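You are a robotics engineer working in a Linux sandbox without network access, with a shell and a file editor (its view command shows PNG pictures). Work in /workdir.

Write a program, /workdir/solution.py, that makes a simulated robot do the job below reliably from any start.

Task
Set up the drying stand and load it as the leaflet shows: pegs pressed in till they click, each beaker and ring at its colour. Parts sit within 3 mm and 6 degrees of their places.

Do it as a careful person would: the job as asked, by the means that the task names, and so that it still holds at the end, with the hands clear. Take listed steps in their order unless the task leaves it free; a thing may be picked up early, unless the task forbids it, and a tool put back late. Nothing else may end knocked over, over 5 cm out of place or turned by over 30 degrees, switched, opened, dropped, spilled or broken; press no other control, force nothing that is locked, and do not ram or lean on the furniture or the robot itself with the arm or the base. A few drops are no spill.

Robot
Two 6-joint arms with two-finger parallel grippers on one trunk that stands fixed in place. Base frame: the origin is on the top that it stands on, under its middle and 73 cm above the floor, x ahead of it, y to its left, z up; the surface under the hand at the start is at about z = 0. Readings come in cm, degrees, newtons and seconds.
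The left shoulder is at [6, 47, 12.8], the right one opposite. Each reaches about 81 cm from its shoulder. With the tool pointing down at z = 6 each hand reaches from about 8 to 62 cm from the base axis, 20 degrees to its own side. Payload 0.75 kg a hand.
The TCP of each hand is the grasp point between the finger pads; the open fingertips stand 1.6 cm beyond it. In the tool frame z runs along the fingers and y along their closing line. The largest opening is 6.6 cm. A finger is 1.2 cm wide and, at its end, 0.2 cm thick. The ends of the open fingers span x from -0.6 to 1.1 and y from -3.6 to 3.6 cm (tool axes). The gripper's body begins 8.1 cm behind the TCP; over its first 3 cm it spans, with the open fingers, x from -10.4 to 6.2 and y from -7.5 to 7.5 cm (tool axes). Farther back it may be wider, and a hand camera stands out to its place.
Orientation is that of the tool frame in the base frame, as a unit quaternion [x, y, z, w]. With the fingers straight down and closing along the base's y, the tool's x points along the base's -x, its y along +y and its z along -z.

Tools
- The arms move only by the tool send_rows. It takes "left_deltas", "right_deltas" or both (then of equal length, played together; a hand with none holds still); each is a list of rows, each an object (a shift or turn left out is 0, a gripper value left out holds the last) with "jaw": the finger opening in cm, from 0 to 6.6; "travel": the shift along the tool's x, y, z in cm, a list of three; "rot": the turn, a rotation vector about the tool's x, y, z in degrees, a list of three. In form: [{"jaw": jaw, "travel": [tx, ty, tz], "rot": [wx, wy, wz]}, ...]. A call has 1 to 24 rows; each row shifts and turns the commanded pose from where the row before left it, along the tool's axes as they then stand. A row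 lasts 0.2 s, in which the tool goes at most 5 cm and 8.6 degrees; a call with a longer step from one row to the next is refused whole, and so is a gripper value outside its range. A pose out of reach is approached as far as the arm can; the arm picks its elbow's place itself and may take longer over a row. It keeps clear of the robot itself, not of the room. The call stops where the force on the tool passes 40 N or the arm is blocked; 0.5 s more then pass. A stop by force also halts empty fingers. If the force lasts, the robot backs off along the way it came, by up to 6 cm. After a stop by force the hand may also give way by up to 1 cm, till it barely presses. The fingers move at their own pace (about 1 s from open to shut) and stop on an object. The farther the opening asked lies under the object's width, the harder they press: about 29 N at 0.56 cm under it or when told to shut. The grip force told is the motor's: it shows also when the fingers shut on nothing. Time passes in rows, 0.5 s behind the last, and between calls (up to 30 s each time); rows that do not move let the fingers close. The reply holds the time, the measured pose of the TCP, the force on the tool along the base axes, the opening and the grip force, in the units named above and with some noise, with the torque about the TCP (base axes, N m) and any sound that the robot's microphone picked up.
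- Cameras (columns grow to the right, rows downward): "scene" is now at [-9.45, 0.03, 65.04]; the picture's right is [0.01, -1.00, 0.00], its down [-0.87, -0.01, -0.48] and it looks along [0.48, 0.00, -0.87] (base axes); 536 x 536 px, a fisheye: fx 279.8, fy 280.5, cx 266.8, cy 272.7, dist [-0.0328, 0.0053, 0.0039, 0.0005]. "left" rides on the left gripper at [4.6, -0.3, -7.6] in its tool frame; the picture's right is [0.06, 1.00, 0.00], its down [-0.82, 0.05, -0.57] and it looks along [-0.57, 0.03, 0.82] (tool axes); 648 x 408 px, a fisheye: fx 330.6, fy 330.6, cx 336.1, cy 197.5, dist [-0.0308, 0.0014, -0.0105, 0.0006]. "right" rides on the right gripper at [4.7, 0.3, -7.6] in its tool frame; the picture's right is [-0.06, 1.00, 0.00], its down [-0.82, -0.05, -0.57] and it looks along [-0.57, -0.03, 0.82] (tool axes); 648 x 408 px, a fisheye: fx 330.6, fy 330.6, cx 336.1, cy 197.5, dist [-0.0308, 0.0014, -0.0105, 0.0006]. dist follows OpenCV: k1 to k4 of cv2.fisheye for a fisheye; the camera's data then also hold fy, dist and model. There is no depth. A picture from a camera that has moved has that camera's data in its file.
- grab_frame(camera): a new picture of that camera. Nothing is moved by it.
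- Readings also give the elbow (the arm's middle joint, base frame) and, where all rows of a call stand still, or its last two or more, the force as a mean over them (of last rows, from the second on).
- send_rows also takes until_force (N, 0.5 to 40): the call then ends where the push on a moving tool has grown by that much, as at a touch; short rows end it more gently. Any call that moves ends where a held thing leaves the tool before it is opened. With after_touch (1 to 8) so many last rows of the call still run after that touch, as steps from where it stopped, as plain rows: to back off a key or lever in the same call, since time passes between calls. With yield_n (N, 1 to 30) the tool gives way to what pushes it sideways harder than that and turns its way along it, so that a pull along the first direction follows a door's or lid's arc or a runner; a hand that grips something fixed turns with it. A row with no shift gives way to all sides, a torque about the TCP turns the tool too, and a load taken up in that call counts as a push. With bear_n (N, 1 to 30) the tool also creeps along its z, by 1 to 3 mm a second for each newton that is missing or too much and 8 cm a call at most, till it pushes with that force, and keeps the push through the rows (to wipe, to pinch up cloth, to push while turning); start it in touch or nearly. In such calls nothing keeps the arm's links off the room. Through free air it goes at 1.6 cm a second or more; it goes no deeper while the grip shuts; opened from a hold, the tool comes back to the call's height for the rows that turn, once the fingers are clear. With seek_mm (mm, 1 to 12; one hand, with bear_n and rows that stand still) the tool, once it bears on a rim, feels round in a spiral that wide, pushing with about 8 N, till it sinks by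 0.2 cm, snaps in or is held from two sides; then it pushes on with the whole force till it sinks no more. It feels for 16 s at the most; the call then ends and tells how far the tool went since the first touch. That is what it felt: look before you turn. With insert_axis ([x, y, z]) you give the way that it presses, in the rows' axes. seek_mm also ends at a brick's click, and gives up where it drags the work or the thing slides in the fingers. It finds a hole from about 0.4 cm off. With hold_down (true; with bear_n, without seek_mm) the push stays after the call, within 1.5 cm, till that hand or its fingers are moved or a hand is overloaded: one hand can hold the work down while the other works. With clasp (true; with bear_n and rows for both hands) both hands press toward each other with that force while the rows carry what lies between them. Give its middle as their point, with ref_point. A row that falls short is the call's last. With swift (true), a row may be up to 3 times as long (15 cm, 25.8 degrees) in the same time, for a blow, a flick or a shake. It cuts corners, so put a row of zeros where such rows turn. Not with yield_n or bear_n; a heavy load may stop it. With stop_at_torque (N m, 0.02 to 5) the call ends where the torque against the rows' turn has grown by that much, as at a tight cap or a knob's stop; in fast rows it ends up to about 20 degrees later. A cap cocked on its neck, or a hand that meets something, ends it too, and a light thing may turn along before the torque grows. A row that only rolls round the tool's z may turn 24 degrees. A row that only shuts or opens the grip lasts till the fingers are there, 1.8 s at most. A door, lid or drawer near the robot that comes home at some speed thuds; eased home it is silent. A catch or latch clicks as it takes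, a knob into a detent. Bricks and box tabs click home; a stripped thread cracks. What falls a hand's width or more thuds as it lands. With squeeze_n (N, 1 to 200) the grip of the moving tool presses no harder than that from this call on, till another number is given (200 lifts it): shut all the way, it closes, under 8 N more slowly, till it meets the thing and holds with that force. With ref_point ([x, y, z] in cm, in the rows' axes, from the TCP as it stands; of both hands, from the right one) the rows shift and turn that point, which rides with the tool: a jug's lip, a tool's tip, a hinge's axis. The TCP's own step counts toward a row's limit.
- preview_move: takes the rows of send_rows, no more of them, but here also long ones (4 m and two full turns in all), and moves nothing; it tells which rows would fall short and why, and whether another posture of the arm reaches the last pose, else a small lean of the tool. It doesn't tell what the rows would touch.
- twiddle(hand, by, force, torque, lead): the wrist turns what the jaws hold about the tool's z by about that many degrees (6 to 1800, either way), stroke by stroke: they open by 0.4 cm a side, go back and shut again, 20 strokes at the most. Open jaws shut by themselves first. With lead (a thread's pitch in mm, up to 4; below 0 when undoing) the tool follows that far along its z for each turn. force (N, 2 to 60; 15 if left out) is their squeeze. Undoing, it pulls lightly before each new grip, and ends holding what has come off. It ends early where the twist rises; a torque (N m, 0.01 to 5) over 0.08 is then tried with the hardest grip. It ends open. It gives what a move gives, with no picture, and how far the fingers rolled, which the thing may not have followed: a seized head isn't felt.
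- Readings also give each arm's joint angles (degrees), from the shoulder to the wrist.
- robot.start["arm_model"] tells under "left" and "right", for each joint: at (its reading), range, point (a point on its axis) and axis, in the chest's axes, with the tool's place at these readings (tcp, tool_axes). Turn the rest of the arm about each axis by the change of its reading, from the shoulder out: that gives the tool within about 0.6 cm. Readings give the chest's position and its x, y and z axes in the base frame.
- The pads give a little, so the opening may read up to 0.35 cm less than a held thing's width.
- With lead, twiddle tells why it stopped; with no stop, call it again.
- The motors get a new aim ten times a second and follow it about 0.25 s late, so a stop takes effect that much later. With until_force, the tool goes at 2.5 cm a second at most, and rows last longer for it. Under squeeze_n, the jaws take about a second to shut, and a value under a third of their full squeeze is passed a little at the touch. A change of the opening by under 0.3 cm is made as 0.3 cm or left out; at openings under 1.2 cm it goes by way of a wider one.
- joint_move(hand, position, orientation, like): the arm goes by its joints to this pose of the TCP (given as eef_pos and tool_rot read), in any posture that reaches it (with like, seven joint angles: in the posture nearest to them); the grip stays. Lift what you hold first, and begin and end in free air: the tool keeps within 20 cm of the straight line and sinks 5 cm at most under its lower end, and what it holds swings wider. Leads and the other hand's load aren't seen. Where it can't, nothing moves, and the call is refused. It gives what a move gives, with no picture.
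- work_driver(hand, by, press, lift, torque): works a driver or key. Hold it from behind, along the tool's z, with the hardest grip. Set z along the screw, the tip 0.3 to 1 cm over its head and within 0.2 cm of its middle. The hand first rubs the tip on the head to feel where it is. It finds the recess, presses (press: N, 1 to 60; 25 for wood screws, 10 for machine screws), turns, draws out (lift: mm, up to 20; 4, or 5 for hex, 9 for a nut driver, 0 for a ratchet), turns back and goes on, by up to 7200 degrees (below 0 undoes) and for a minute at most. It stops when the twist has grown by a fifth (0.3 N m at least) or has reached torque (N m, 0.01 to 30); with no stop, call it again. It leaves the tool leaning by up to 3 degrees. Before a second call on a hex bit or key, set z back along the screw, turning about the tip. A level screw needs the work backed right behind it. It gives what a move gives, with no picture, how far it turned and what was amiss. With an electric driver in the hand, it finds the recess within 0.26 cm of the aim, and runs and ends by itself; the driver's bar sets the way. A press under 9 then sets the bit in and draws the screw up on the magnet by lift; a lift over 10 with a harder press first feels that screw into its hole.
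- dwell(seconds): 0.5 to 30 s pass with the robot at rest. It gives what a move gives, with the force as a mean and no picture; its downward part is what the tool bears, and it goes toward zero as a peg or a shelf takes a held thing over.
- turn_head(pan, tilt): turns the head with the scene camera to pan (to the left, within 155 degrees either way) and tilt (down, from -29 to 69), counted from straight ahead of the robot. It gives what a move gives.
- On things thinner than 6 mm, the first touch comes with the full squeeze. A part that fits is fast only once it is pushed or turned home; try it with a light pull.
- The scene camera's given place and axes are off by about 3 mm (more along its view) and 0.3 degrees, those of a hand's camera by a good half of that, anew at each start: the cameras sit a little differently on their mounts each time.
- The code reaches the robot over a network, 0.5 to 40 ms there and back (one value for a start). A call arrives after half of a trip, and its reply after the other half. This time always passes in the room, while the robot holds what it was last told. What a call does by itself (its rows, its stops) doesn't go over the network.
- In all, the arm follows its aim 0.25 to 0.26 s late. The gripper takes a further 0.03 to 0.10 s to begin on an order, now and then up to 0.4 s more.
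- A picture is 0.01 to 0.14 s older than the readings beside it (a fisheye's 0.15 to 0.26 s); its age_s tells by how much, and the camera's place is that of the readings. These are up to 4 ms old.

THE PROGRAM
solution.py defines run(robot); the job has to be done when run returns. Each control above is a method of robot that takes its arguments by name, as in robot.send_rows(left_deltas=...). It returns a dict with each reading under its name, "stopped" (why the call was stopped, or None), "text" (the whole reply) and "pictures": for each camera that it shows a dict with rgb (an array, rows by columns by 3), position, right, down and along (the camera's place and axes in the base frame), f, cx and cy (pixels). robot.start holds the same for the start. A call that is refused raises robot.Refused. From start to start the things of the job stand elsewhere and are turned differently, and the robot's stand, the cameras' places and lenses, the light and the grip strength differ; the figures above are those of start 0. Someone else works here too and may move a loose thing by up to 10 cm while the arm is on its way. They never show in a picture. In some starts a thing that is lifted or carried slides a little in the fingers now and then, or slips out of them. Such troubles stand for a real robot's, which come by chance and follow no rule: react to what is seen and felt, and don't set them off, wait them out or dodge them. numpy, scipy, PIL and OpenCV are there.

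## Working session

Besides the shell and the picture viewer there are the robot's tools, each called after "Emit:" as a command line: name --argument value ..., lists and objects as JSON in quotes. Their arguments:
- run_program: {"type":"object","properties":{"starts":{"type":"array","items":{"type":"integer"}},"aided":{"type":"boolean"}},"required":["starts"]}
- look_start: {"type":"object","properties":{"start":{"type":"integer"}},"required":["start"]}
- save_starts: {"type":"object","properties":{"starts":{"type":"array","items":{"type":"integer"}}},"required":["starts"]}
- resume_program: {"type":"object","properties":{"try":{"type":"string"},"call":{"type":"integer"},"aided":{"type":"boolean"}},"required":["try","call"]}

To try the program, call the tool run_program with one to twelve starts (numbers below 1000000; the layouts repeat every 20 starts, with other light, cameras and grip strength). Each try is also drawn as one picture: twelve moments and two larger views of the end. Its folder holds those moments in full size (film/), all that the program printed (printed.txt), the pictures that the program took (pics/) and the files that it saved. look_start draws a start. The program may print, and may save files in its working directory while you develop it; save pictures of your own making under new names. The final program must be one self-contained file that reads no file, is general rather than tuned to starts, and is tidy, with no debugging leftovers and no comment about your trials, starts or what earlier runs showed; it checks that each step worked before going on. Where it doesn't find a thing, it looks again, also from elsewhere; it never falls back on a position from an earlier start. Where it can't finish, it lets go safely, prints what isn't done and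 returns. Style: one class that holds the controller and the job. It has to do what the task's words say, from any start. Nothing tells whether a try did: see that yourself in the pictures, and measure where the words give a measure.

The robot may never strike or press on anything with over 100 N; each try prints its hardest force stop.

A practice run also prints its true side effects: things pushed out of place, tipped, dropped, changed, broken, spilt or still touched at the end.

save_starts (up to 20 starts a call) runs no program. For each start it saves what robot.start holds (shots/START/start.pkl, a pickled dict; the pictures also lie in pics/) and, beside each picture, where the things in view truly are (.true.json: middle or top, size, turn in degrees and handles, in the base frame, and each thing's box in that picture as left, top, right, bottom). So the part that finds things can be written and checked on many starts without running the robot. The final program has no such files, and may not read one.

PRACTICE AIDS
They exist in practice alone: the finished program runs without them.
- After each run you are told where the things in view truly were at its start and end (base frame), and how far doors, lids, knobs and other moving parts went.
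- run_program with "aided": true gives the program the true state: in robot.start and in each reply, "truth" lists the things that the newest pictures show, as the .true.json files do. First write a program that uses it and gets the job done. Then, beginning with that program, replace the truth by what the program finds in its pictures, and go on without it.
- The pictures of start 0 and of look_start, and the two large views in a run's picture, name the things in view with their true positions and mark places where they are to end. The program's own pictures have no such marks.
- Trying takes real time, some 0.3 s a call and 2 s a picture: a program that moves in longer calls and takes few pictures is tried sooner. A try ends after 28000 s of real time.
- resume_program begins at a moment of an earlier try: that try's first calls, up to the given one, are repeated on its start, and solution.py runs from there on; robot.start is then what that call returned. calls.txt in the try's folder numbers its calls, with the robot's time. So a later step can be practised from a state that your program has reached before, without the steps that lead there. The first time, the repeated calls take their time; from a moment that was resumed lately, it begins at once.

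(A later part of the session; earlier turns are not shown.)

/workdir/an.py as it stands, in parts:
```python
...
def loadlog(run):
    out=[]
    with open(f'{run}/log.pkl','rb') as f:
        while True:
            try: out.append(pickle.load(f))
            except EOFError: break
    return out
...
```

```bash
cd /workdir && cat dv.py showfit.py cmdlog.py an.py && cat v/truth.txt | head -50 && ls runs runs/005_start3 && cat runs/005_start3/printed.txt | head -150
```

```text
"""dev helpers for offline tests"""
import sys, pickle, glob, json, os, time
import numpy as np, cv2
from an import loadlog, frames
np.set_printoptions(precision=2, suppress=True, linewidth=190)
import types
def load():
    m=types.ModuleType('sol'); src=''.join(open(f).read() for f in sorted(glob.glob('/workdir/src/[a-y]_*.py')))
    open('/workdir/v/sol.py','w').write(src)
    exec(compile(src,'/workdir/v/sol.py','exec'),m.__dict__); return m
S=load()
def mkview(p):
    T=np.eye(4); u,_,v=np.linalg.svd(np.array([p['right'],p['down'],p['along']],float).T); T[:3,:3]=u@v; T[:3,3]=p['position']
    return types.SimpleNamespace(image=p['rgb'].astype(np.float32),pose=T,focal=np.array([p['f'],p['fy']]),centre=np.array([p['cx'],p['cy']]),dist=np.array(p['dist']),maps={})
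def draw(view,items,sc=2,crop=None):
    im=cv2.resize((255*(np.clip(view.image,0,255)/255)**.8).astype(np.uint8)[:,:,::-1],None,fx=sc,fy=sc,interpolation=cv2.INTER_CUBIC)
    for uv,col in items:
        for u,v in uv: cv2.circle(im,(int((u+.5)*sc*8-4),int((v+.5)*sc*8-4)),8,col,-1,cv2.LINE_AA,3)
    if crop is not None:
        x0,y0,x1,y1=(np.array(crop)*sc).astype(int); im=im[max(0,y0):y1,max(0,x0):x1]
    return im
def sheet(ims,cols,out='v/a.png'):
    H=max(i.shape[0] for i in ims); W=max(i.shape[1] for i in ims)
    ims=[cv2.copyMakeBorder(i,0,H-i.shape[0],0,W-i.shape[1],0) for i in ims]
    while len(ims)%cols: ims.append(ims[0]*0)
    cv2.imwrite(out,np.vstack([np.hstack(ims[i:i+cols]) for i in range(0,len(ims),cols)]))
"""showfit.py RUN [calls...] : overlays of the logged fits"""
from dv import *
def readfits(run):
    out=[]
    with open(f'{run}/fits.pkl','rb') as f:
        while True:
            try: out.append(pickle.load(f))
            except EOFError: return out
import functools
@functools.cache
def picmap(run):
    files=sorted([f for f in glob.glob(f'{run}/pics/*.png') if not os.path.basename(f).startswith('000')],key=lambda f:int(os.path.basename(f).split('_')[0]))
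    return dict(zip([n for n,name,kw,d in loadlog(run) if name=='grab_frame'],files))
def picfile(run,c): return picmap(run)[c]
def newjob(run):
    st=loadlog(run)[0][3]; return S.DryingStand(types.SimpleNamespace(start=st))
def restore(run,job,e):
    v=types.SimpleNamespace(**e['view']); f=picfile(run,e['call'])
    v.image=cv2.imread(f)[:,:,::-1]*e['gains'].astype(np.float32); v.maps={}; v.blind=np.unpackbits(e['blind'])[:v.image[...,0].size].reshape(v.image.shape[:2])>0
    things=job.supports+job.parts
    for i,T in e['state'].items(): things[i].pose=T
    for h,l in e['loads'].items(): job.arms[h].load=things[l[0]] if l else None
    return v,things[e['index']]
def overlay(job,v,thing,T):
    back,hid=job.layers(v,thing); p,uv,n,c=S.visible_outline(v,thing,T,back,hid)
    if len(p)<2: return []
    o,s=S.find_edges(v.image.astype(np.float32),uv,n,c,2); g=(abs(o)<1.5)&(s>.15)
    return [(uv[g],(0,255,0)),(uv[~g],(0,0,255))]
if __name__=='__main__':
    run=glob.glob('runs/'+sys.argv[1]+'*')[0]; calls=list(map(int,sys.argv[2:])); job=newjob(run); F=readfits(run); ims=[]
    for c in calls:
        items=[]; txt=[]
        for e in F:
            if e['call']==c:
                v,thing=restore(run,job,e)
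                if e['fit']['pose'] is not None: items+=overlay(job,v,thing,e['fit']['pose'])
                txt.append('%s %.2f/%d'%(thing.name,e['fit']['share'],e['fit']['count']))
        if not txt:
            im=cv2.resize(cv2.imread(picfile(run,c)),None,fx=1.5,fy=1.5)
        else: im=draw(v,items,float(os.environ.get('SC',1.5)))
        cv2.putText(im,str(c)+' '+', '.join(txt)[:100],(5,im.shape[0]-8),0,.55,(0,255,255),2); ims.append(im)
    sheet(ims,int(os.environ.get('COLS',2)))
from dv import *
def cmdlog(run,h):
    log=loadlog(run); st=log[0][3]; job=S.DryingStand(types.SimpleNamespace(start=st)); arm=job.arms[h]
    T=S.pose(st[h+'_eef_pos'],S.Rotation.from_quat(st[h+'_tool_rot']).as_rotvec()); qc=job.joints(h); out=[]
    for n,name,kw,d in log[1:]:
        if h+'_deltas' in kw:
            for r in kw[h+'_deltas']:
                T=T@S.pose(r.get('travel',[0,0,0]),np.radians(r.get('rot',[0,0,0])))
            job.now=d; q=job.joints(h); qc=S.solve_joints(arm,T,S.chain,q)[0]
            out.append((n,len(kw[h+'_deltas']),qc,q,d))
    return out
if __name__=='__main__':
    o=cmdlog(glob.glob('runs/'+sys.argv[1]+'*')[0],sys.argv[2]); pc,pq=o[0][2:4]
    for n,k,qc,q,d in o:
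        print('%3d %2d'%(n,k),'dcmd',np.array2string(np.degrees(qc-pc),formatter={'float_kind':'{:6.2f}'.format}),'dq',np.array2string(np.degrees(q-pq),formatter={'float_kind':'{:6.2f}'.format}),'e',np.array2string(np.degrees(qc-q),formatter={'float_kind':'{:5.2f}'.format}),d[sys.argv[2]+'_ft_force']); pc,pq=qc,q
import pickle, json, glob, os, numpy as np, cv2
from scipy.spatial.transform import Rotation as Rot
np.set_printoptions(precision=2, suppress=True, linewidth=170)
def loadlog(run):
    out=[]
    with open(f'{run}/log.pkl','rb') as f:
        while True:
            try: out.append(pickle.load(f))
            except EOFError: break
    return out
def frames(run):
    """(cam, picture dict, last readings, file) for each grab"""
    log=loadlog(run); files=sorted(glob.glob(f'{run}/pics/*.png'), key=lambda f:int(os.path.basename(f).split('_')[0])); files=[f for f in files if not os.path.basename(f).startswith('000')]
    out=[]; last=log[0][3]; k=0
    for n,name,kw,d in log[1:]:
        if name=='grab_frame':
            cam=kw['camera']; p=dict(d['pictures'][cam])
            while not files[k].endswith(cam+'.png'): k+=1
            p['rgb']=cv2.imread(files[k])[:,:,::-1].copy(); out.append((cam,p,last,files[k],d.get('truth'))); k+=1
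        elif 'left_eef_pos' in d: last=d
    return out
def camR(p):
    R=np.array([p['right'],p['down'],p['along']],float).T
    u,_,v=np.linalg.svd(R); return u@v
def proj(p,Pc):
    Pc=np.asarray(Pc,float); r=np.hypot(Pc[...,0],Pc[...,1]); th=np.arctan2(r,Pc[...,2]); k=p['dist']; t2=th*th
    d=th*(1+t2*(k[0]+t2*(k[1]+t2*(k[2]+t2*k[3]))))/np.maximum(r,1e-9)
    return np.stack([p['cx']+p['f']*d*Pc[...,0],p['cy']+p['fy']*d*Pc[...,1]],-1)
def ray(p,uv):
    uv=np.asarray(uv,float); x=(uv[...,0]-p['cx'])/p['f']; y=(uv[...,1]-p['cy'])/p['fy']; d=np.hypot(x,y); th=d.copy(); k=p['dist']
    for _ in range(12):
        t2=th*th; th=d/(1+t2*(k[0]+t2*(k[1]+t2*(k[2]+t2*k[3]))))
    s=np.sin(th)/np.maximum(d,1e-9)
    return np.stack([x*s,y*s,np.cos(th)],-1)
def rz(d): return Rot.from_euler('z', d, degrees=True).as_matrix()
def ry(d): return Rot.from_euler('y', d, degrees=True).as_matrix()
def rx(d): return Rot.from_euler('x', d, degrees=True).as_matrix()
def tool(last,h): return np.array(last[h+'_eef_pos'],float),Rot.from_quat(last[h+'_tool_rot']).as_matrix()
0
    stone drying stand base [26.1, -1.3, 2.7] [29.4, 14.4, 5.4] 148.0 [0.0, 5.4] 
    pink beaker [37.1, 19.0, 4.6] [5.2, 5.2, 7.8] -90.0 [0.7, 8.5] 
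    pink beaker ring [28.8, 26.7, 1.5] [4.5, 4.5, 1.6] -90.0 [0.7, 2.3] 
    yellow beaker [37.2, 34.2, 4.6] [5.2, 5.2, 7.8] -90.0 [0.7, 8.5] 
    yellow beaker ring [28.7, 19.5, 1.5] [4.5, 4.5, 1.6] -90.0 [0.7, 2.3] 
    blue beaker [37.2, 26.6, 4.6] [5.2, 5.2, 7.8] -90.0 [0.7, 8.5] 
    blue beaker ring [28.8, 33.9, 1.5] [4.5, 4.5, 1.6] -90.0 [0.7, 2.3] 
    small green brush [25.6, -28.2, 6.8] [2.1, 2.1, 12.2] -90.0 [0.7, 12.9] 
    long drying peg [38.6, -21.6, 4.8] [3.8, 3.8, 7.9] -90.0 [0.9, 8.8] 
    short drying peg [32.6, -21.7, 3.6] [2.9, 2.9, 5.5] -90.0 [0.9, 6.4] 
    long drying peg [38.6, -28.1, 4.8] [3.8, 3.8, 7.9] -90.0 [0.9, 8.8] 
    short drying peg [32.6, -28.2, 3.6] [2.9, 2.9, 5.5] -90.0 [0.9, 6.4] 
    long drying peg [38.6, -34.6, 4.8] [3.8, 3.8, 7.9] -90.0 [0.9, 8.8] 
    short drying peg [32.6, -34.7, 3.6] [2.9, 2.9, 5.5] -90.0 [0.9, 6.4] 
    white beaker tray [33.0, 26.7, 0.7] [23.0, 19.0, 1.4] -90.0 [0.0, 1.5] 
    teal peg tray [32.6, -28.2, 1.7] [21.0, 21.0, 3.4] -90.0 [0.0, 3.5] 
1
    stone drying stand base [30.5, 1.2, 2.7] [29.4, 14.4, 5.4] -25.0 [0.0, 5.4] 
    pink beaker [37.4, 20.2, 4.6] [5.2, 5.2, 7.8] -90.0 [0.7, 8.5] 
    pink beaker ring [28.9, 27.7, 1.5] [4.5, 4.5, 1.6] -90.0 [0.7, 2.3] 
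    yellow beaker [37.3, 35.4, 4.6] [5.2, 5.2, 7.8] -90.0 [0.7, 8.5] 
    yellow beaker ring [28.9, 20.5, 1.5] [4.5, 4.5, 1.6] -90.0 [0.7, 2.3] 
    blue beaker [37.3, 27.8, 4.6] [5.2, 5.2, 7.8] -90.0 [0.7, 8.5] 
    blue beaker ring [28.9, 34.9, 1.5] [4.5, 4.5, 1.6] -90.0 [0.7, 2.3] 
    small green brush [25.5, -28.5, 6.8] [2.1, 2.1, 12.2] -86.0 [0.7, 12.9] 
    long drying peg [38.1, -21.1, 4.8] [3.8, 3.8, 7.9] -86.0 [0.9, 8.8] 
    short drying peg [32.1, -21.6, 3.6] [2.9, 2.9, 5.5] -86.0 [0.9, 6.4] 
    long drying peg [38.5, -27.6, 4.8] [3.8, 3.8, 7.9] -86.0 [0.9, 8.8] 
    short drying peg [32.5, -28.0, 3.6] [2.9, 2.9, 5.5] -86.0 [0.9, 6.4] 
    long drying peg [39.0, -34.1, 4.8] [3.8, 3.8, 7.9] -86.0 [0.9, 8.8] 
    short drying peg [33.0, -34.5, 3.6] [2.9, 2.9, 5.5] -86.0 [0.9, 6.4] 
    white beaker tray [33.1, 27.7, 0.7] [23.0, 19.0, 1.4] -90.0 [0.0, 1.5] 
    teal peg tray [32.5, -28.0, 1.7] [21.0, 21.0, 3.4] -86.0 [0.0, 3.5] 
2
    stone drying stand base [35.6, 0.2, 2.7] [29.4, 14.4, 5.4] 85.0 [0.0, 5.4] 
    pink beaker [37.2, 21.9, 4.6] [5.2, 5.2, 7.8] -90.0 [0.7, 8.5] 
    pink beaker ring [28.8, 29.5, 1.5] [4.5, 4.5, 1.6] -90.0 [0.7, 2.3] 
    yellow beaker [37.2, 37.1, 4.6] [5.2, 5.2, 7.8] -90.0 [0.7, 8.5] 
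    yellow beaker ring [28.8, 22.3, 1.5] [4.5, 4.5, 1.6] -90.0 [0.7, 2.3] 
    blue beaker [37.2, 29.5, 4.6] [5.2, 5.2, 7.8] -90.0 [0.7, 8.5] 
    blue beaker ring [28.8, 36.7, 1.5] [4.5, 4.5, 1.6] -90.0 [0.7, 2.3] 
    small green brush [24.6, -27.2, 6.8] [2.1, 2.1, 12.2] -92.0 [0.7, 12.9] 
    long drying peg [37.8, -21.2, 4.8] [3.8, 3.8, 7.9] -92.0 [0.9, 8.8] 
    short drying peg [31.8, -21.0, 3.6] [2.9, 2.9, 5.5] -92.0 [0.9, 6.4] 
    long drying peg [37.6, -27.7, 4.8] [3.8, 3.8, 7.9] -92.0 [0.9, 8.8] 
    short drying peg [31.6, -27.5, 3.6] [2.9, 2.9, 5.5] -92.0 [0.9, 6.4] 
    long drying peg [37.3, -34.2, 4.8] [3.8, 3.8, 7.9] -92.0 [0.9, 8.8] 
    short drying peg [31.3, -34.0, 3.6] [2.9, 2.9, 5.5] -92.0 [0.9, 6.4] 
    teal peg tray [31.6, -27.5, 1.7] [21.0, 21.0, 3.4] -92.0 [0.0, 3.5] 
runs:
002_start0
003_start0
003_start12
004_start0
005_start3

runs/005_start3:
calls.txt
film
film.png
fits.pkl
log.pkl
pics
printed.txt
solution.py
[2 scene]
stand 0.9256756756756757 137 [28.9   3.47  0.  ] 164.1527457291175
peg tray 0.8867924528301887 47 [ 33.55 -26.86  -0.  ] 8.389363680541457
pink beaker 0.875 14 [37.29 23.28  0.7 ]
yellow beaker 0.8666666666666667 13 [38.63 38.88  0.7 ]
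blue beaker 1.0 16 [37.37 30.72  0.7 ]
pink ring 0.9130434782608695 21 [29.11 31.21  0.7 ]
yellow ring 0.9565217391304348 22 [28.79 24.07  0.7 ]
blue ring 0.8695652173913043 20 [29.6  38.44  0.7 ]
tray 0.7894736842105263 30 [33.77 31.45  0.  ] -92.79486059325833
[5 left]
left calib 0.9961389961389961 258 [-0.77 14.28  0.64  0.92  0.47 -1.57]
[7 left]
left calib 0.9411764705882353 224 [-2.57  0.76  2.04  0.42 -0.23 -0.07]
[9 left]
left calib 1.0 243 [-0.19 -0.54  0.02  0.45  0.22 -0.13]
[11 left]
left calib 0.9032258064516129 224 [-0.56 -0.41  0.02 -0.33  0.08  0.05]
[13 left]
left calib 1.0 227 [-0.14  0.57  1.31 -0.09  0.26  0.03]
[15 left]
left calib 1.0 270 [-0.18 -0.72  0.33 -0.27  0.14  0.19]
[17 left]
left calib 0.9413919413919414 257 [ 0.05  1.15 -0.32  0.7   0.34  0.12]
[19 left]
left calib 0.95578231292517 281 [ 0.06 -0.16 -0.06  0.02  0.08 -0.03]
[1.35 1.29 1.31 0.93 1.18 1.49 1.95 0.56] [-0.04  0.13 -0.1  -0.16  0.47  0.43  0.   -0.24 -0.41 -0.16 -0.44 -0.    0.83 -0.22 -0.47 -0.82  0.17  0.01 -0.04  0.24  0.07  0.29  0.6   0.  ]
[22 right]
right calib 0.990521327014218 209 [-17.01  -1.11  -0.23   1.09   5.59   3.72]
[24 right]
right calib 0.9927536231884058 274 [ 0.43  1.19  0.4   0.03 -0.09  0.12]
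[26 right]
right calib 0.9357429718875502 233 [-0.18 -1.47 -0.5   0.04 -0.04 -0.25]
[28 right]
right calib 0.9646017699115044 218 [-1.91 -0.56  0.69  0.04  0.16 -0.22]
[30 right]
right calib 0.9910313901345291 221 [-0.17  0.73 -1.03 -0.09 -0.06 -0.2 ]
[32 right]
right calib 0.989247311827957 276 [ 1.22  0.62  0.49  0.11  0.13 -0.19]
[34 right]
right calib 0.9634146341463414 237 [ 0.05 -0.16  0.63 -0.11 -0.06  0.12]
[36 right]
right calib 0.9964539007092199 281 [-0.11  0.23  0.31  0.15  0.06  0.03]
[1.36 1.29 1.3  0.94 1.2  1.48 1.94 0.54 1.68 1.88 1.98 0.66 0.7  1.16 0.97 1.14] [-0.49 -0.13  0.03  1.25  0.08  0.61  0.    0.13 -0.06 -0.7  -0.13 -0.   -0.09 -0.83  0.6   0.58  0.09  0.1   0.1  -0.27 -0.62  1.22  0.36 -0.  ]
[38 right]
peg tray inspect 0.82 77 [ 33.2  -27.1   -0.03] [-0.31  0.1  -0.03]
long peg inspect 0.09 6 [ 26.17 -22.33   2.3 ] [-0.04 -0.11 -0.  ]
long peg inspect 0.51 28 [ 31.77 -20.46   2.3 ] [-0.87  0.81 -0.  ]
long peg inspect 0.87 54 [ 38.03 -19.87   2.3 ] [-1.03  0.45 -0.  ]
short peg inspect 0.46 18 [ 25.67 -26.06   2.3 ] [-1.42  2.09  0.  ]
short peg inspect 1.00 49 [ 33.17 -27.06   2.3 ] [-0.35  0.14 -0.  ]
short peg inspect 0.36 17 [ 39.51 -25.97   2.3 ] [-0.44  0.28  0.  ]
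brush inspect 0.25 3 [ 34.13 -34.34   0.7 ] [-0.41 -0.22 -0.  ]
after travel [0.42 0.88 6.87]
   settle [-0.67 -1.9  -0.68] [-0.06 -0.02  0.25  0.2  -0.2  -0.15]
   settle [-0.15  0.74  2.52] [-0.2  -0.7   0.25  0.2  -0.09 -0.25]
   settle [0.26 0.44 2.51] [ 0.2  -0.7  -0.25  0.18 -0.11 -0.15]
   settle [ 0.52 -0.07  2.36] [ 0.2  -0.7  -0.25  0.03 -0.08 -0.15]
   settle [ 0.85 -0.58  1.06] [-0.2  -0.7  -0.25  0.01  0.   -0.15]
   settle [-1.29  0.73 -0.52] [-0.2  -0.7   0.25  0.   -0.07 -0.05]
   settle [ 0.3  -0.47 -0.64] [ 0.2  -0.7   0.25 -0.   -0.05 -0.05]
   settle [ 0.3  -0.48 -0.64] [-0.2  -0.7   0.25 -0.   -0.05 -0.25]
after travel [-0.28  0.4   0.2 ]
   settle [-0.37 -0.33 -2.06] [ 0.1   0.7   0.25  0.2  -0.14 -0.23]
   settle [-0.23 -0.68 -1.08] [ 0.08  0.7   0.25  0.2   0.14 -0.23]
   settle [0.47 0.17 1.77] [ 0.1   0.52  0.25  0.1   0.1  -0.23]
   settle [-2.54  1.45  2.16] [-0.2  -0.7  -0.25  0.02  0.16 -0.23]
   settle [ 2.05 -0.68  1.93] [ 0.2  -0.7   0.25 -0.01  0.1  -0.13]
   settle [-1.31 -0.91 -1.88] [-0.2  -0.7  -0.25  0.01  0.2  -0.13]
   settle [2.05 0.69 2.09] [ 0.2  -0.68  0.25  0.2   0.2  -0.25]
   settle [-1.37  0.64 -0.01] [-0.2  -0.66 -0.25 -0.01  0.2  -0.05]
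after travel [ 2.21 -0.41 -2.47]
   settle [ 1.13 -2.15 -0.87] [-0.2   0.26  0.25  0.16 -0.2  -0.08]
   settle [-0.85  0.79  3.86] [-0.2  -0.7   0.25  0.2   0.2   0.22]
   settle [1.36 0.01 4.54] [ 0.2  -0.7  -0.    0.19  0.2   0.12]
   settle [-0.04  0.71  1.65] [-0.2  -0.7   0.25  0.17 -0.2   0.22]
   settle [-0.41 -1.2  -2.89] [ 0.2  -0.7  -0.25 -0.01 -0.2   0.22]
   settle [-0.34  0.1   1.83] [0.2  0.7  0.25 0.09 0.2  0.25]
   settle [-0.05  0.58 -1.37] [ 0.2  -0.7   0.25  0.09 -0.16  0.25]
   settle [-0.95 -1.96 -2.85] [ 0.2   0.7  -0.25  0.11 -0.2   0.05]
after travel [-2.71  1.45  1.46]
   settle [-0.59 -1.43 -3.73] [ 0.2   0.7   0.25 -0.2  -0.02  0.25]
   settle [-0.51 -0.22  0.49] [-0.2   0.7   0.25 -0.18  0.12  0.25]
   settle [0.26 0.03 1.38] [ 0.2  -0.7   0.25 -0.19  0.16  0.15]
   settle [ 0.88 -0.45  1.28] [ 0.11 -0.7   0.25 -0.19  0.11  0.05]
   settle [ 0.73 -0.51 -0.82] [-0.2  -0.7   0.1  -0.19  0.2   0.05]
   settle [0.22 0.74 0.29] [-0.2   0.7  -0.07 -0.2   0.2  -0.05]
   settle [0.32 0.75 0.38] [ 0.2   0.69 -0.25 -0.2   0.2   0.15]
   settle [0.3  0.66 0.39] [ 0.18  0.69 -0.25 -0.17  0.2   0.15]
after travel [3.27 0.38 1.62]
   settle [ 1.11 -0.84 -1.83] [-0.13  0.7   0.17 -0.16 -0.13 -0.07]
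   settle [-0.94 -0.75  0.77] [-0.2   0.7   0.17 -0.16  0.17 -0.07]
   settle [ 0.49 -0.59  1.2 ] [ 0.2  -0.7   0.25 -0.05  0.06  0.03]
   settle [-0.05  1.86  2.12] [-0.2  -0.7   0.25  0.2   0.2  -0.25]
   settle [1.24 0.02 0.97] [ 0.2  -0.7  -0.25  0.08  0.14 -0.15]
   settle [-0.44 -0.86 -1.55] [-0.2  -0.66 -0.25  0.11  0.09 -0.25]
   settle [-0.62  0.68 -0.82] [-0.1  -0.64  0.25  0.11 -0.04 -0.15]
   settle [-0.79 -1.28 -1.36] [ 0.2   0.7  -0.25 -0.   -0.2  -0.15]
after travel [ 0.2   0.8  -2.25]
   settle [ 1.66 -1.61 -2.11] [-0.12  0.7   0.05 -0.01  0.2   0.15]
   settle [1.41 0.87 1.08] [-0.2   0.7   0.25  0.01  0.2  -0.05]
   settle [-0.53  1.47  1.42] [-0.2   0.59 -0.25  0.11  0.1  -0.25]
   settle [-0.52 -0.17 -0.12] [ 0.2   0.59 -0.25  0.12  0.08 -0.15]
   settle [0.98 0.87 2.11] [ 0.2   0.53  0.25  0.11  0.2  -0.25]
   settle [-0.71 -0.29 -1.16] [-0.2  -0.7  -0.25  0.    0.09 -0.05]
   settle [-0.43 -0.42 -0.64] [ 0.2   0.7   0.25  0.11  0.09 -0.25]
   settle [-0.02 -0.42 -0.34] [ 0.2   0.69  0.25  0.1   0.13 -0.25]
[101 left]
beaker tray inspect 0.96 66 [33.27 30.81 -0.  ] [-0.45 -0.3  -0.  ]
pink beaker inspect 0.85 45 [36.95 22.89  0.69] [-0.28 -0.05 -0.01]
yellow beaker inspect 0.60 26 [37.97 38.02  0.7 ] [-0.6  -0.52 -0.  ]
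blue beaker inspect 0.48 26 [37.32 30.49  0.7 ] [ 0.01  0.11 -0.  ]
pink ring inspect 0.63 50 [29.13 30.89  0.7 ] [ 0.08  0.03 -0.  ]
yellow ring inspect 0.93 57 [28.67 23.73  0.7 ] [-0.06  0.   -0.  ]
blue ring inspect 0.95 38 [29.52 38.21  0.7 ] [-0.02  0.11 -0.  ]
```

View /workdir/start0/pics/000_scene.png

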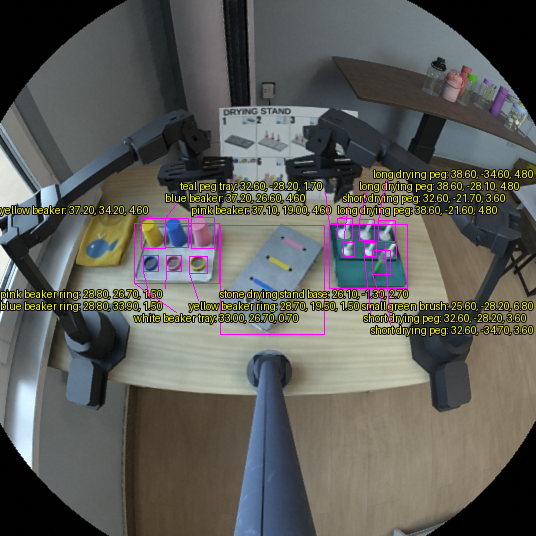

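```bash
cd /workdir && SC=1.6 COLS=1 python3 showfit.py 005 38 101 && cat runs/005_start3/calls.txt | head -20; cat fake.py
```

```text
1 1.3 s turn_head
2 1.3 s grab_frame
3 7.0 s send_rows
4 10.0 s send_rows
5 10.0 s grab_frame
6 12.7 s send_rows
7 12.7 s grab_frame
8 15.7 s send_rows
9 15.7 s grab_frame
10 18.8 s send_rows
11 18.8 s grab_frame
12 21.2 s send_rows
13 21.2 s grab_frame
14 24.9 s send_rows
15 24.9 s grab_frame
16 27.9 s send_rows
17 27.9 s grab_frame
18 31.0 s send_rows
19 31.1 s grab_frame
20 35.0 s send_rows
"""kinematic dry run without pictures: catches coding errors before a try"""
from dv import *
class Fake:
    class Refused(Exception): pass
    def __init__(s,i):
        s.start=pickle.load(open(f'/workdir/shots/{i}/start.pkl','rb')); s.now={k:v for k,v in s.start.items() if k!='pictures'}; s.now['stopped']=None; s.now['text']=''
        s.arms={h:S.make_arm(s.start['arm_model'][h],s.start['chest position']) for h in S.HANDS}; s.q={h:s.arms[h].rest.copy() for h in S.HANDS}; s.rows=0; s.calls=0
    def turn_head(s,**k): return dict(s.now)
    def dwell(s,**k): return dict(s.now)
    def grab_frame(s,camera): return dict(pictures={camera:s.start['pictures'][camera]},text='',stopped=None)
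    def send_rows(s,**k):
        s.calls+=1
        for h in S.HANDS:
            rows=k.get(h+'_deltas',[]); assert len(rows)<=24
            for r in rows:
                t=np.array(r.get('travel',[0,0,0]),float); w=np.array(r.get('rot',[0,0,0]),float); assert np.linalg.norm(t)<=5 and np.linalg.norm(w)<=8.6,(t,w)
                T=S.chain(s.arms[h],s.q[h])[0]@S.pose(t,np.radians(w)); s.q[h],ok=S.solve_joints(s.arms[h],T,S.chain,s.q[h]); s.rows+=1
                if not ok: print('UNREACHED',np.degrees(s.q[h]))
                if 'jaw' in r: s.now[h+'_opening']=r['jaw']
            T=S.chain(s.arms[h],s.q[h])[0]; s.now[h+'_eef_pos']=T[:3,3].tolist(); s.now[h+'_joint angles']=np.insert(np.degrees(s.q[h]),2,0).tolist()
        return dict(s.now)
if __name__=='__main__':
    for i in map(int,sys.argv[1:]):
        r=Fake(i); job=S.DryingStand(r); t=time.time(); job.survey(); print(time.time()-t)
        for h in S.HANDS:
            for al,d,sw,ti in S.CALIBRATION_VIEWS:
                t=time.time(); g=job.viewpoint(h,S.carry(job.stand.pose,np.array([al,0,2.]))[0],d,sw,ti,3); t1=time.time(); job.travel(h,g)
                print(h,np.degrees(g),job.tool(h)[:3,3],'%.2f %.2f'%(t1-t,time.time()-t1),r.rows)
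            job.park(h)
```

View /workdir/v/a.png

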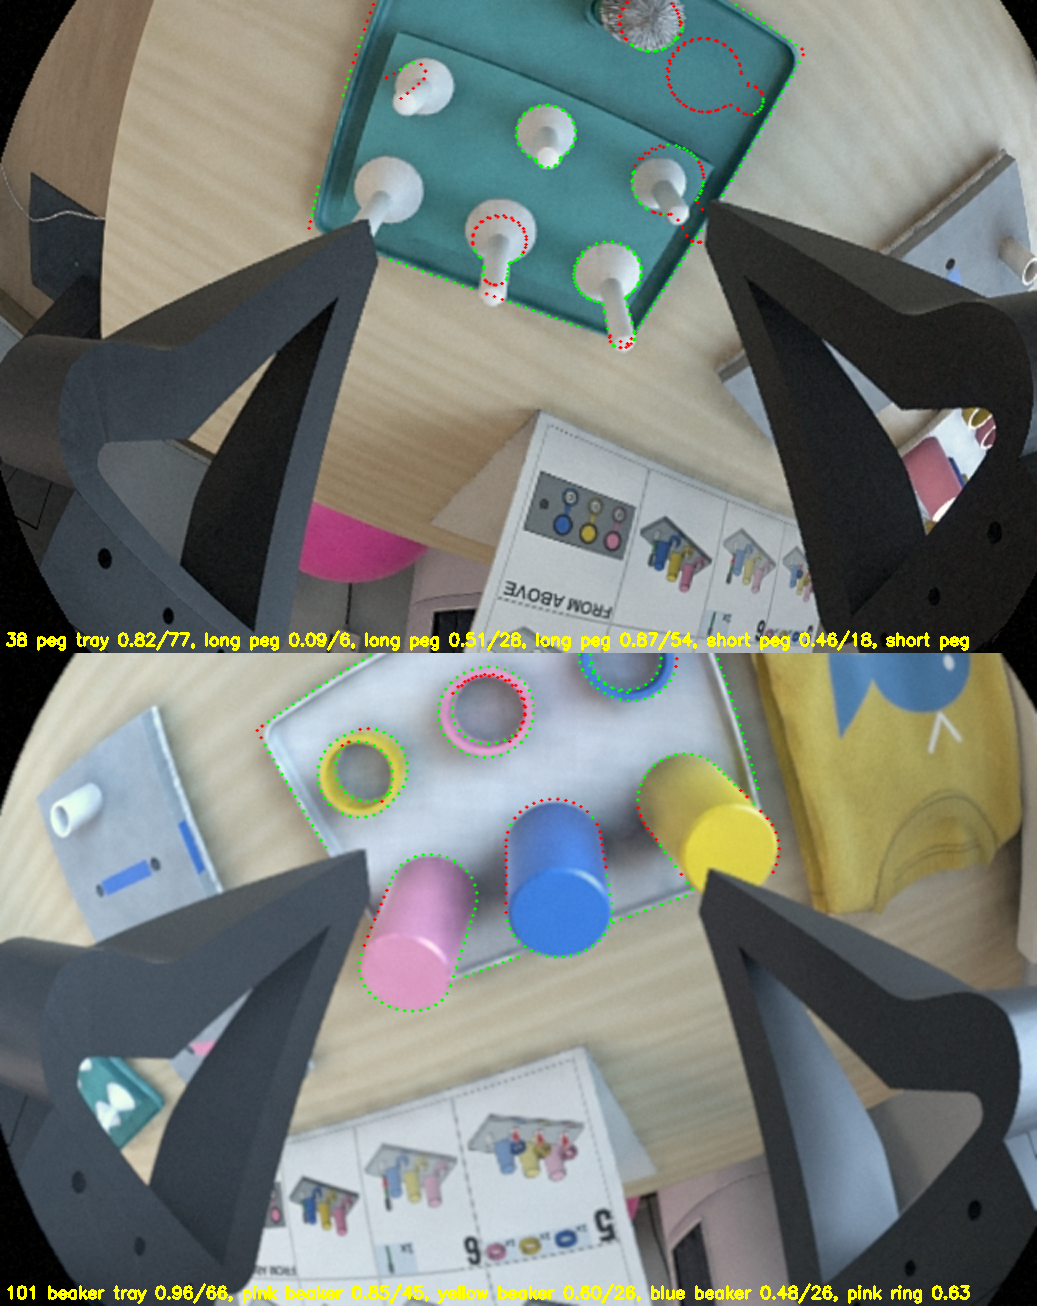

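```bash
cd /workdir && python3 cmdlog.py 005 right | tail -64 | head -44; python3 - <<'E'
from dv import *
log=loadlog('runs/005_start3'); print(log[50][3]['text']); print(log[0][3]['arm_model']['right'])
E
```

```text
 33 10 dcmd [ -8.91  17.91 -37.08   7.44  28.70  21.34] dq [ -8.93  18.23 -37.67   7.49  28.98  21.10] e [-0.26 -0.01  0.02  0.56 -0.04 -0.10] [-6.7, -19.8, -6.1]
 35 10 dcmd [ -9.00   5.66  -4.00   9.85  -0.21 -51.18] dq [ -9.27   5.73  -4.43  10.08   0.14 -51.10] e [ 0.01 -0.08  0.46  0.33 -0.39 -0.18] [-9.4, -17.6, -2.9]
 37 12 dcmd [-24.47 -57.10  68.43  -0.78 -12.16 -29.78] dq [-24.31 -57.01  69.07  -0.16 -12.52 -29.70] e [-0.14 -0.17 -0.18 -0.30 -0.04 -0.26] [8.2, 5.8, 3.7]
 39 11 dcmd [ 24.17  37.86 -37.95  -0.55   1.21  56.48] dq [ 24.08  37.33 -37.86  -1.01   1.11  55.90] e [-0.06  0.36 -0.27  0.17  0.07  0.32] [-6.4, -12.2, -2.9]
 40  3 dcmd [ -0.14   0.23   4.56   0.39  -5.49   0.40] dq [  0.00   0.41   3.63   0.10  -5.08   0.80] e [-0.20  0.18  0.66  0.46 -0.34 -0.08] [0.7, 1.5, 4.4]
 41  2 dcmd [ -0.18  -0.85   0.43  -0.00   0.00  -0.00] dq [ -0.10   0.01   0.60  -0.00  -0.11   0.10] e [-0.28 -0.69  0.49  0.45 -0.23 -0.18] [4.8, 9.9, 1.9]
 42  2 dcmd [  0.46  -0.25  -0.57   0.00   0.01  -0.00] dq [  0.05   0.02  -0.03   0.02   0.02  -0.10] e [ 0.12 -0.95 -0.05  0.44 -0.24 -0.09] [-0.3, -0.5, -3.7]
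 43  2 dcmd [ -0.00  -0.26  -0.05  -0.00  -0.00   0.00] dq [ -0.02   0.00  -0.04   0.15  -0.03  -0.00] e [ 0.14 -1.22 -0.06  0.28 -0.21 -0.09] [3.6, 6.7, -1.7]
 44  2 dcmd [ -0.46  -0.28   0.01   0.00  -0.00  -0.00] dq [  0.05  -0.18   0.04   0.02  -0.08   0.00] e [-0.37 -1.33 -0.10  0.26 -0.14 -0.09] [2.9, 4.9, -5.2]
 45  2 dcmd [ -0.12  -0.15   0.55   0.00  -0.00  -0.00] dq [ -0.29  -0.18  -0.02   0.00   0.07  -0.10] e [-0.20 -1.30  0.46  0.26 -0.21  0.01] [5.5, 11.0, -2.5]
 46  2 dcmd [  0.57   0.00  -0.01  -0.01   0.00   0.00] dq [  0.22   0.00  -0.03   0.01  -0.03  -0.00] e [ 0.15 -1.31  0.48  0.25 -0.18  0.01] [4.8, 8.7, -2.8]
 47  2 dcmd [ -0.46  -0.00   0.05   0.00  -0.00  -0.00] dq [  0.00   0.00  -0.00   0.00  -0.00   0.20] e [-0.31 -1.31  0.53  0.25 -0.19 -0.19] [6.8, 13.6, -0.5]
 48  2 dcmd [ -0.06   0.00   0.05   0.00  -0.00  -0.00] dq [  0.00   0.00   0.00   0.00   0.00   0.00] e [-0.37 -1.31  0.57  0.25 -0.19 -0.19] [7.1, 14.0, -0.4]
 49 11 dcmd [  2.06   2.99  -6.90  -3.16 -12.87 -46.69] dq [  1.72   1.70  -6.57  -3.23 -12.47 -46.80] e [-0.02 -0.02  0.24  0.32 -0.59 -0.08] [-4.2, -9.5, -1.8]
 50  3 dcmd [ -0.07   0.87   4.81   0.17  -5.41   0.83] dq [ -0.05   0.54   4.52   0.02  -5.50   0.90] e [-0.04  0.31  0.52  0.47 -0.50 -0.15] [-0.7, -1.2, 3.7]
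 51  2 dcmd [  0.00   0.16   0.06   0.00   0.00  -0.00] dq [  0.02   0.02   0.18   0.00  -0.28   0.00] e [-0.06  0.46  0.41  0.47 -0.22 -0.15] [-0.3, 1.7, 4.6]
 52  2 dcmd [  0.00  -0.01   0.15  -0.00  -0.00   0.00] dq [ -0.02   0.18   0.15   0.10   0.05   0.00] e [-0.05  0.27  0.41  0.37 -0.26 -0.14] [0.9, 1.8, 3.2]
 53  2 dcmd [ -0.34  -1.38  -0.52  -0.00  -0.01   0.00] dq [ -0.36   0.07  -0.04   0.08  -0.06  -0.00] e [-0.03 -1.17 -0.07  0.29 -0.22 -0.14] [1.3, 2.8, -3.6]
 54  2 dcmd [  0.69  -0.24   0.54  -0.01   0.00   0.00] dq [  0.49  -0.06   0.05   0.03   0.06  -0.10] e [ 0.17 -1.36  0.42  0.25 -0.27 -0.04] [6.7, 13.6, -1.3]
 55  2 dcmd [ -0.62  -0.17  -0.54   0.01  -0.01  -0.00] dq [ -0.28  -0.34   0.02  -0.02  -0.41   0.00] e [-0.17 -1.18 -0.13  0.28  0.13 -0.04] [6.5, 14.4, -0.4]
 56  2 dcmd [  0.47   0.00   0.79  -0.00   0.00  -0.00] dq [  0.32  -0.02   0.66  -0.29  -0.03   0.30] e [-0.02 -1.16 -0.00  0.57  0.16 -0.34] [7.8, 15.3, -0.4]
 57  2 dcmd [ -0.55   0.00  -0.82   0.01  -0.00  -0.00] dq [ -0.37  -0.02  -0.29   0.21  -0.08  -0.20] e [-0.19 -1.14 -0.54  0.37  0.24 -0.14] [2.4, 8.0, -2.7]
 58  2 dcmd [  0.55  -0.00  -0.00  -0.01   0.00   0.00] dq [  0.23   0.01  -0.19   0.10   0.02  -0.10] e [ 0.13 -1.16 -0.35  0.26  0.22 -0.04] [1.7, 2.4, -6.3]
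 59  8 dcmd [  2.91  14.04 -30.29   3.59  35.95 -16.77] dq [  3.14  11.89 -29.09   3.39  35.32 -16.40] e [-0.09  0.98 -1.55  0.47  0.85 -0.41] [-8.5, -19.1, -5.2]
 60  4 dcmd [ -0.22  -0.39   7.44  -0.02  -6.58  -0.13] dq [ -0.04   0.21   5.67  -0.01  -5.55  -0.30] e [-0.27  0.39  0.23  0.46 -0.18 -0.24] [-0.3, -0.2, 3.0]
 61  2 dcmd [ -0.21  -1.07   0.37  -0.00   0.01  -0.01] dq [ -0.28  -0.01   0.93  -0.09  -0.46  -0.30] e [-0.20 -0.67 -0.33  0.56  0.29  0.05] [7.7, 18.7, 2.5]
 62  2 dcmd [  0.52  -0.42   0.01  -0.00  -0.01   0.00] dq [  0.24  -0.06   0.25   0.01  -0.17   0.10] e [ 0.08 -1.03 -0.57  0.54  0.46 -0.05] [9.6, 21.6, 1.6]
 63  2 dcmd [ -0.53  -0.46  -0.00   0.01  -0.00  -0.00] dq [ -0.17  -0.00  -0.55   0.01   0.55  -0.10] e [-0.29 -1.49 -0.02  0.53 -0.09  0.05] [0.5, 0.1, -5.6]
 64  2 dcmd [  0.44  -0.10  -0.63  -0.00   0.00   0.00] dq [ -0.03   0.02  -0.92   0.19   0.43   0.00] e [ 0.18 -1.62  0.27  0.34 -0.52  0.05] [0.4, 0.6, -5.9]
 65  2 dcmd [  0.01   1.56   0.76  -0.01   0.01  -0.00] dq [ -0.01   0.01   0.89  -0.10  -0.57  -0.10] e [ 0.20 -0.06  0.14  0.43  0.06  0.15] [1.3, 0.5, 0.8]
 66  2 dcmd [  0.03  -1.64   0.10   0.00  -0.02   0.00] dq [  0.01  -0.24  -0.17   0.00   0.36   0.00] e [ 0.22 -1.47  0.41  0.44 -0.31  0.15] [8.5, 18.2, 0.5]
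 67  2 dcmd [  0.04   1.64  -0.68  -0.00  -0.00   0.01] dq [  0.04   0.29  -0.82  -0.02   0.08   0.20] e [ 0.22 -0.12  0.56  0.46 -0.39 -0.04] [-1.2, -3.7, 1.0]
 68  2 dcmd [  0.00   0.01   1.03  -0.00   0.01  -0.00] dq [  0.11  -0.00   0.89   0.00  -0.21  -0.10] e [ 0.11 -0.11  0.70  0.45 -0.18  0.05] [-3.4, -8.4, -0.9]
 69  7 dcmd [-10.42 -19.49  25.31   0.73 -12.15  -2.65] dq [-10.50 -18.08  25.50   0.80 -12.12  -2.50] e [ 0.18 -1.52  0.50  0.38 -0.21 -0.10] [9.5, 14.7, 2.2]
 70  4 dcmd [  0.48   2.18   4.26  -0.40  -5.21   0.45] dq [  0.44   0.40   4.19  -0.18  -5.31   0.30] e [ 0.23  0.26  0.58  0.17 -0.10  0.05] [0.4, 0.8, 4.1]
 71  2 dcmd [ -0.44   0.27   0.25  -0.00  -0.00   0.00] dq [ -0.07   0.34   0.25  -0.02  -0.13  -0.10] e [-0.15  0.19  0.59  0.19  0.03  0.15] [0.2, 1.4, 3.9]
 72  2 dcmd [  0.43  -1.52   0.10  -0.00   0.01  -0.00] dq [  0.05   0.01   0.16   0.02  -0.04   0.10] e [ 0.23 -1.34  0.53  0.17  0.08  0.05] [7.8, 10.5, -1.4]
 73  2 dcmd [ -0.00  -0.16  -0.00   0.00   0.00  -0.00] dq [  0.09   0.02  -0.05  -0.00   0.05   0.10] e [ 0.14 -1.51  0.58  0.18  0.03 -0.05] [7.1, 10.7, -2.3]
 74  2 dcmd [ -0.42  -0.15   0.00   0.00  -0.00  -0.00] dq [ -0.01  -0.33   0.15  -0.00  -0.14   0.00] e [-0.28 -1.33  0.43  0.18  0.17 -0.05] [9.1, 14.6, -0.2]
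 75  2 dcmd [ -0.09   1.50   0.02   0.00  -0.01   0.00] dq [ -0.14   0.02   0.17   0.02  -0.04   0.10] e [-0.23  0.15  0.28  0.16  0.20 -0.15] [3.1, 3.7, 3.6]
 76  2 dcmd [  0.43   0.00  -0.34  -0.00   0.00   0.00] dq [  0.01   0.01   0.01   0.00   0.00  -0.20] e [ 0.19  0.14 -0.07  0.16  0.20  0.05] [-3.4, -5.0, -0.8]
 77  2 dcmd [ -0.00   0.00  -0.16   0.00  -0.00   0.00] dq [  0.02   0.01  -0.01  -0.03  -0.01   0.00] e [ 0.17  0.13 -0.22  0.19  0.21  0.05] [-5.0, -8.9, -2.2]
 78  2 dcmd [ -0.00  -0.00  -0.14  -0.00  -0.00   0.00] dq [  0.00  -0.01  -0.59   0.00   0.41   0.00] e [ 0.17  0.14  0.22  0.19 -0.20  0.05] [-6.4, -10.1, -1.0]
 79  9 dcmd [  5.55   5.69 -14.15  -6.74   4.93  43.46] dq [  5.68   5.53 -13.62  -6.37   4.51  43.30] e [ 0.03  0.30 -0.31 -0.18  0.21  0.21] [-7.0, -14.1, -2.7]
time: 76.0
left_eef_pos: [24.07, 35.91, 27.04]
left_tool_rot: [0.015, 1.0, -0.022, 0.008]
left_ft_force: [5.8, -3.6, 3.4]
left_moment: [-0.11, -0.31, 0.01]
left_opening: 6.6
left_finger_force: 0.1
left_joint angles: [30.0, -28.6, 0.0, 109.0, 1.7, 97.6, 28.5]
left_elbow: [-1.88, 51.59, 41.99]
right_eef_pos: [33.97, 2.54, 11.07]
right_tool_rot: [-0.473, 0.864, 0.032, 0.169]
right_ft_force: [-0.7, -1.2, 3.7]
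right_moment: [-0.27, 0.0, 0.0]
right_opening: 6.6
right_finger_force: 0.1
right_joint angles: [63.3, 32.3, 0.0, 67.4, -8.9, 62.4, 8.8]
right_elbow: [15.51, -28.2, 34.99]
right joints allow a turn about the tool's z of: [160.0, -180.0]
chest position: [0.01, 0.01, 12.79]
chest axes: [[1.0, 0.0, 0.0], [0.0, 1.0, 0.0], [0.0, 0.0, 1.0]]
head pan, tilt: [0.0, 58.1]
{'at': [52.7, 19.66, 0.0, 65.37, -0.18, 95.85, 52.41], 'range': [[-175.0, 175.0], [-104.0, 70.0], [0.0, 0.0], [2.0, 178.0], [-175.0, 175.0], [-105.0, 126.0], [-175.0, 175.0]], 'point': [[6.0, -47.0, -4.8], [6.0, -47.0, 0.0], [6.0, -47.0, 0.0], [15.51, -34.51, 26.25], [27.59, -18.66, 27.99], [33.63, -10.74, 28.85], [33.55, -10.88, 18.38]], 'axis': [[0.0, 0.0, 1.0], [-0.7955, 0.606, 0.0], [0.0, 0.0, 0.0], [-0.7955, 0.606, 0.0], [0.6037, 0.7925, 0.0867], [-0.7953, 0.6062, -0.0031], [-0.0069, -0.0141, -0.9999]], 'slides': [False, False, False, False, False, False, False], 'tcp': [33.5, -11.02, 8.88], 'tool_axes': [[-1.0, -0.0039, 0.0061], [-0.004, 0.9999, -0.0141], [-0.0061, -0.0141, -0.9999]]}
```

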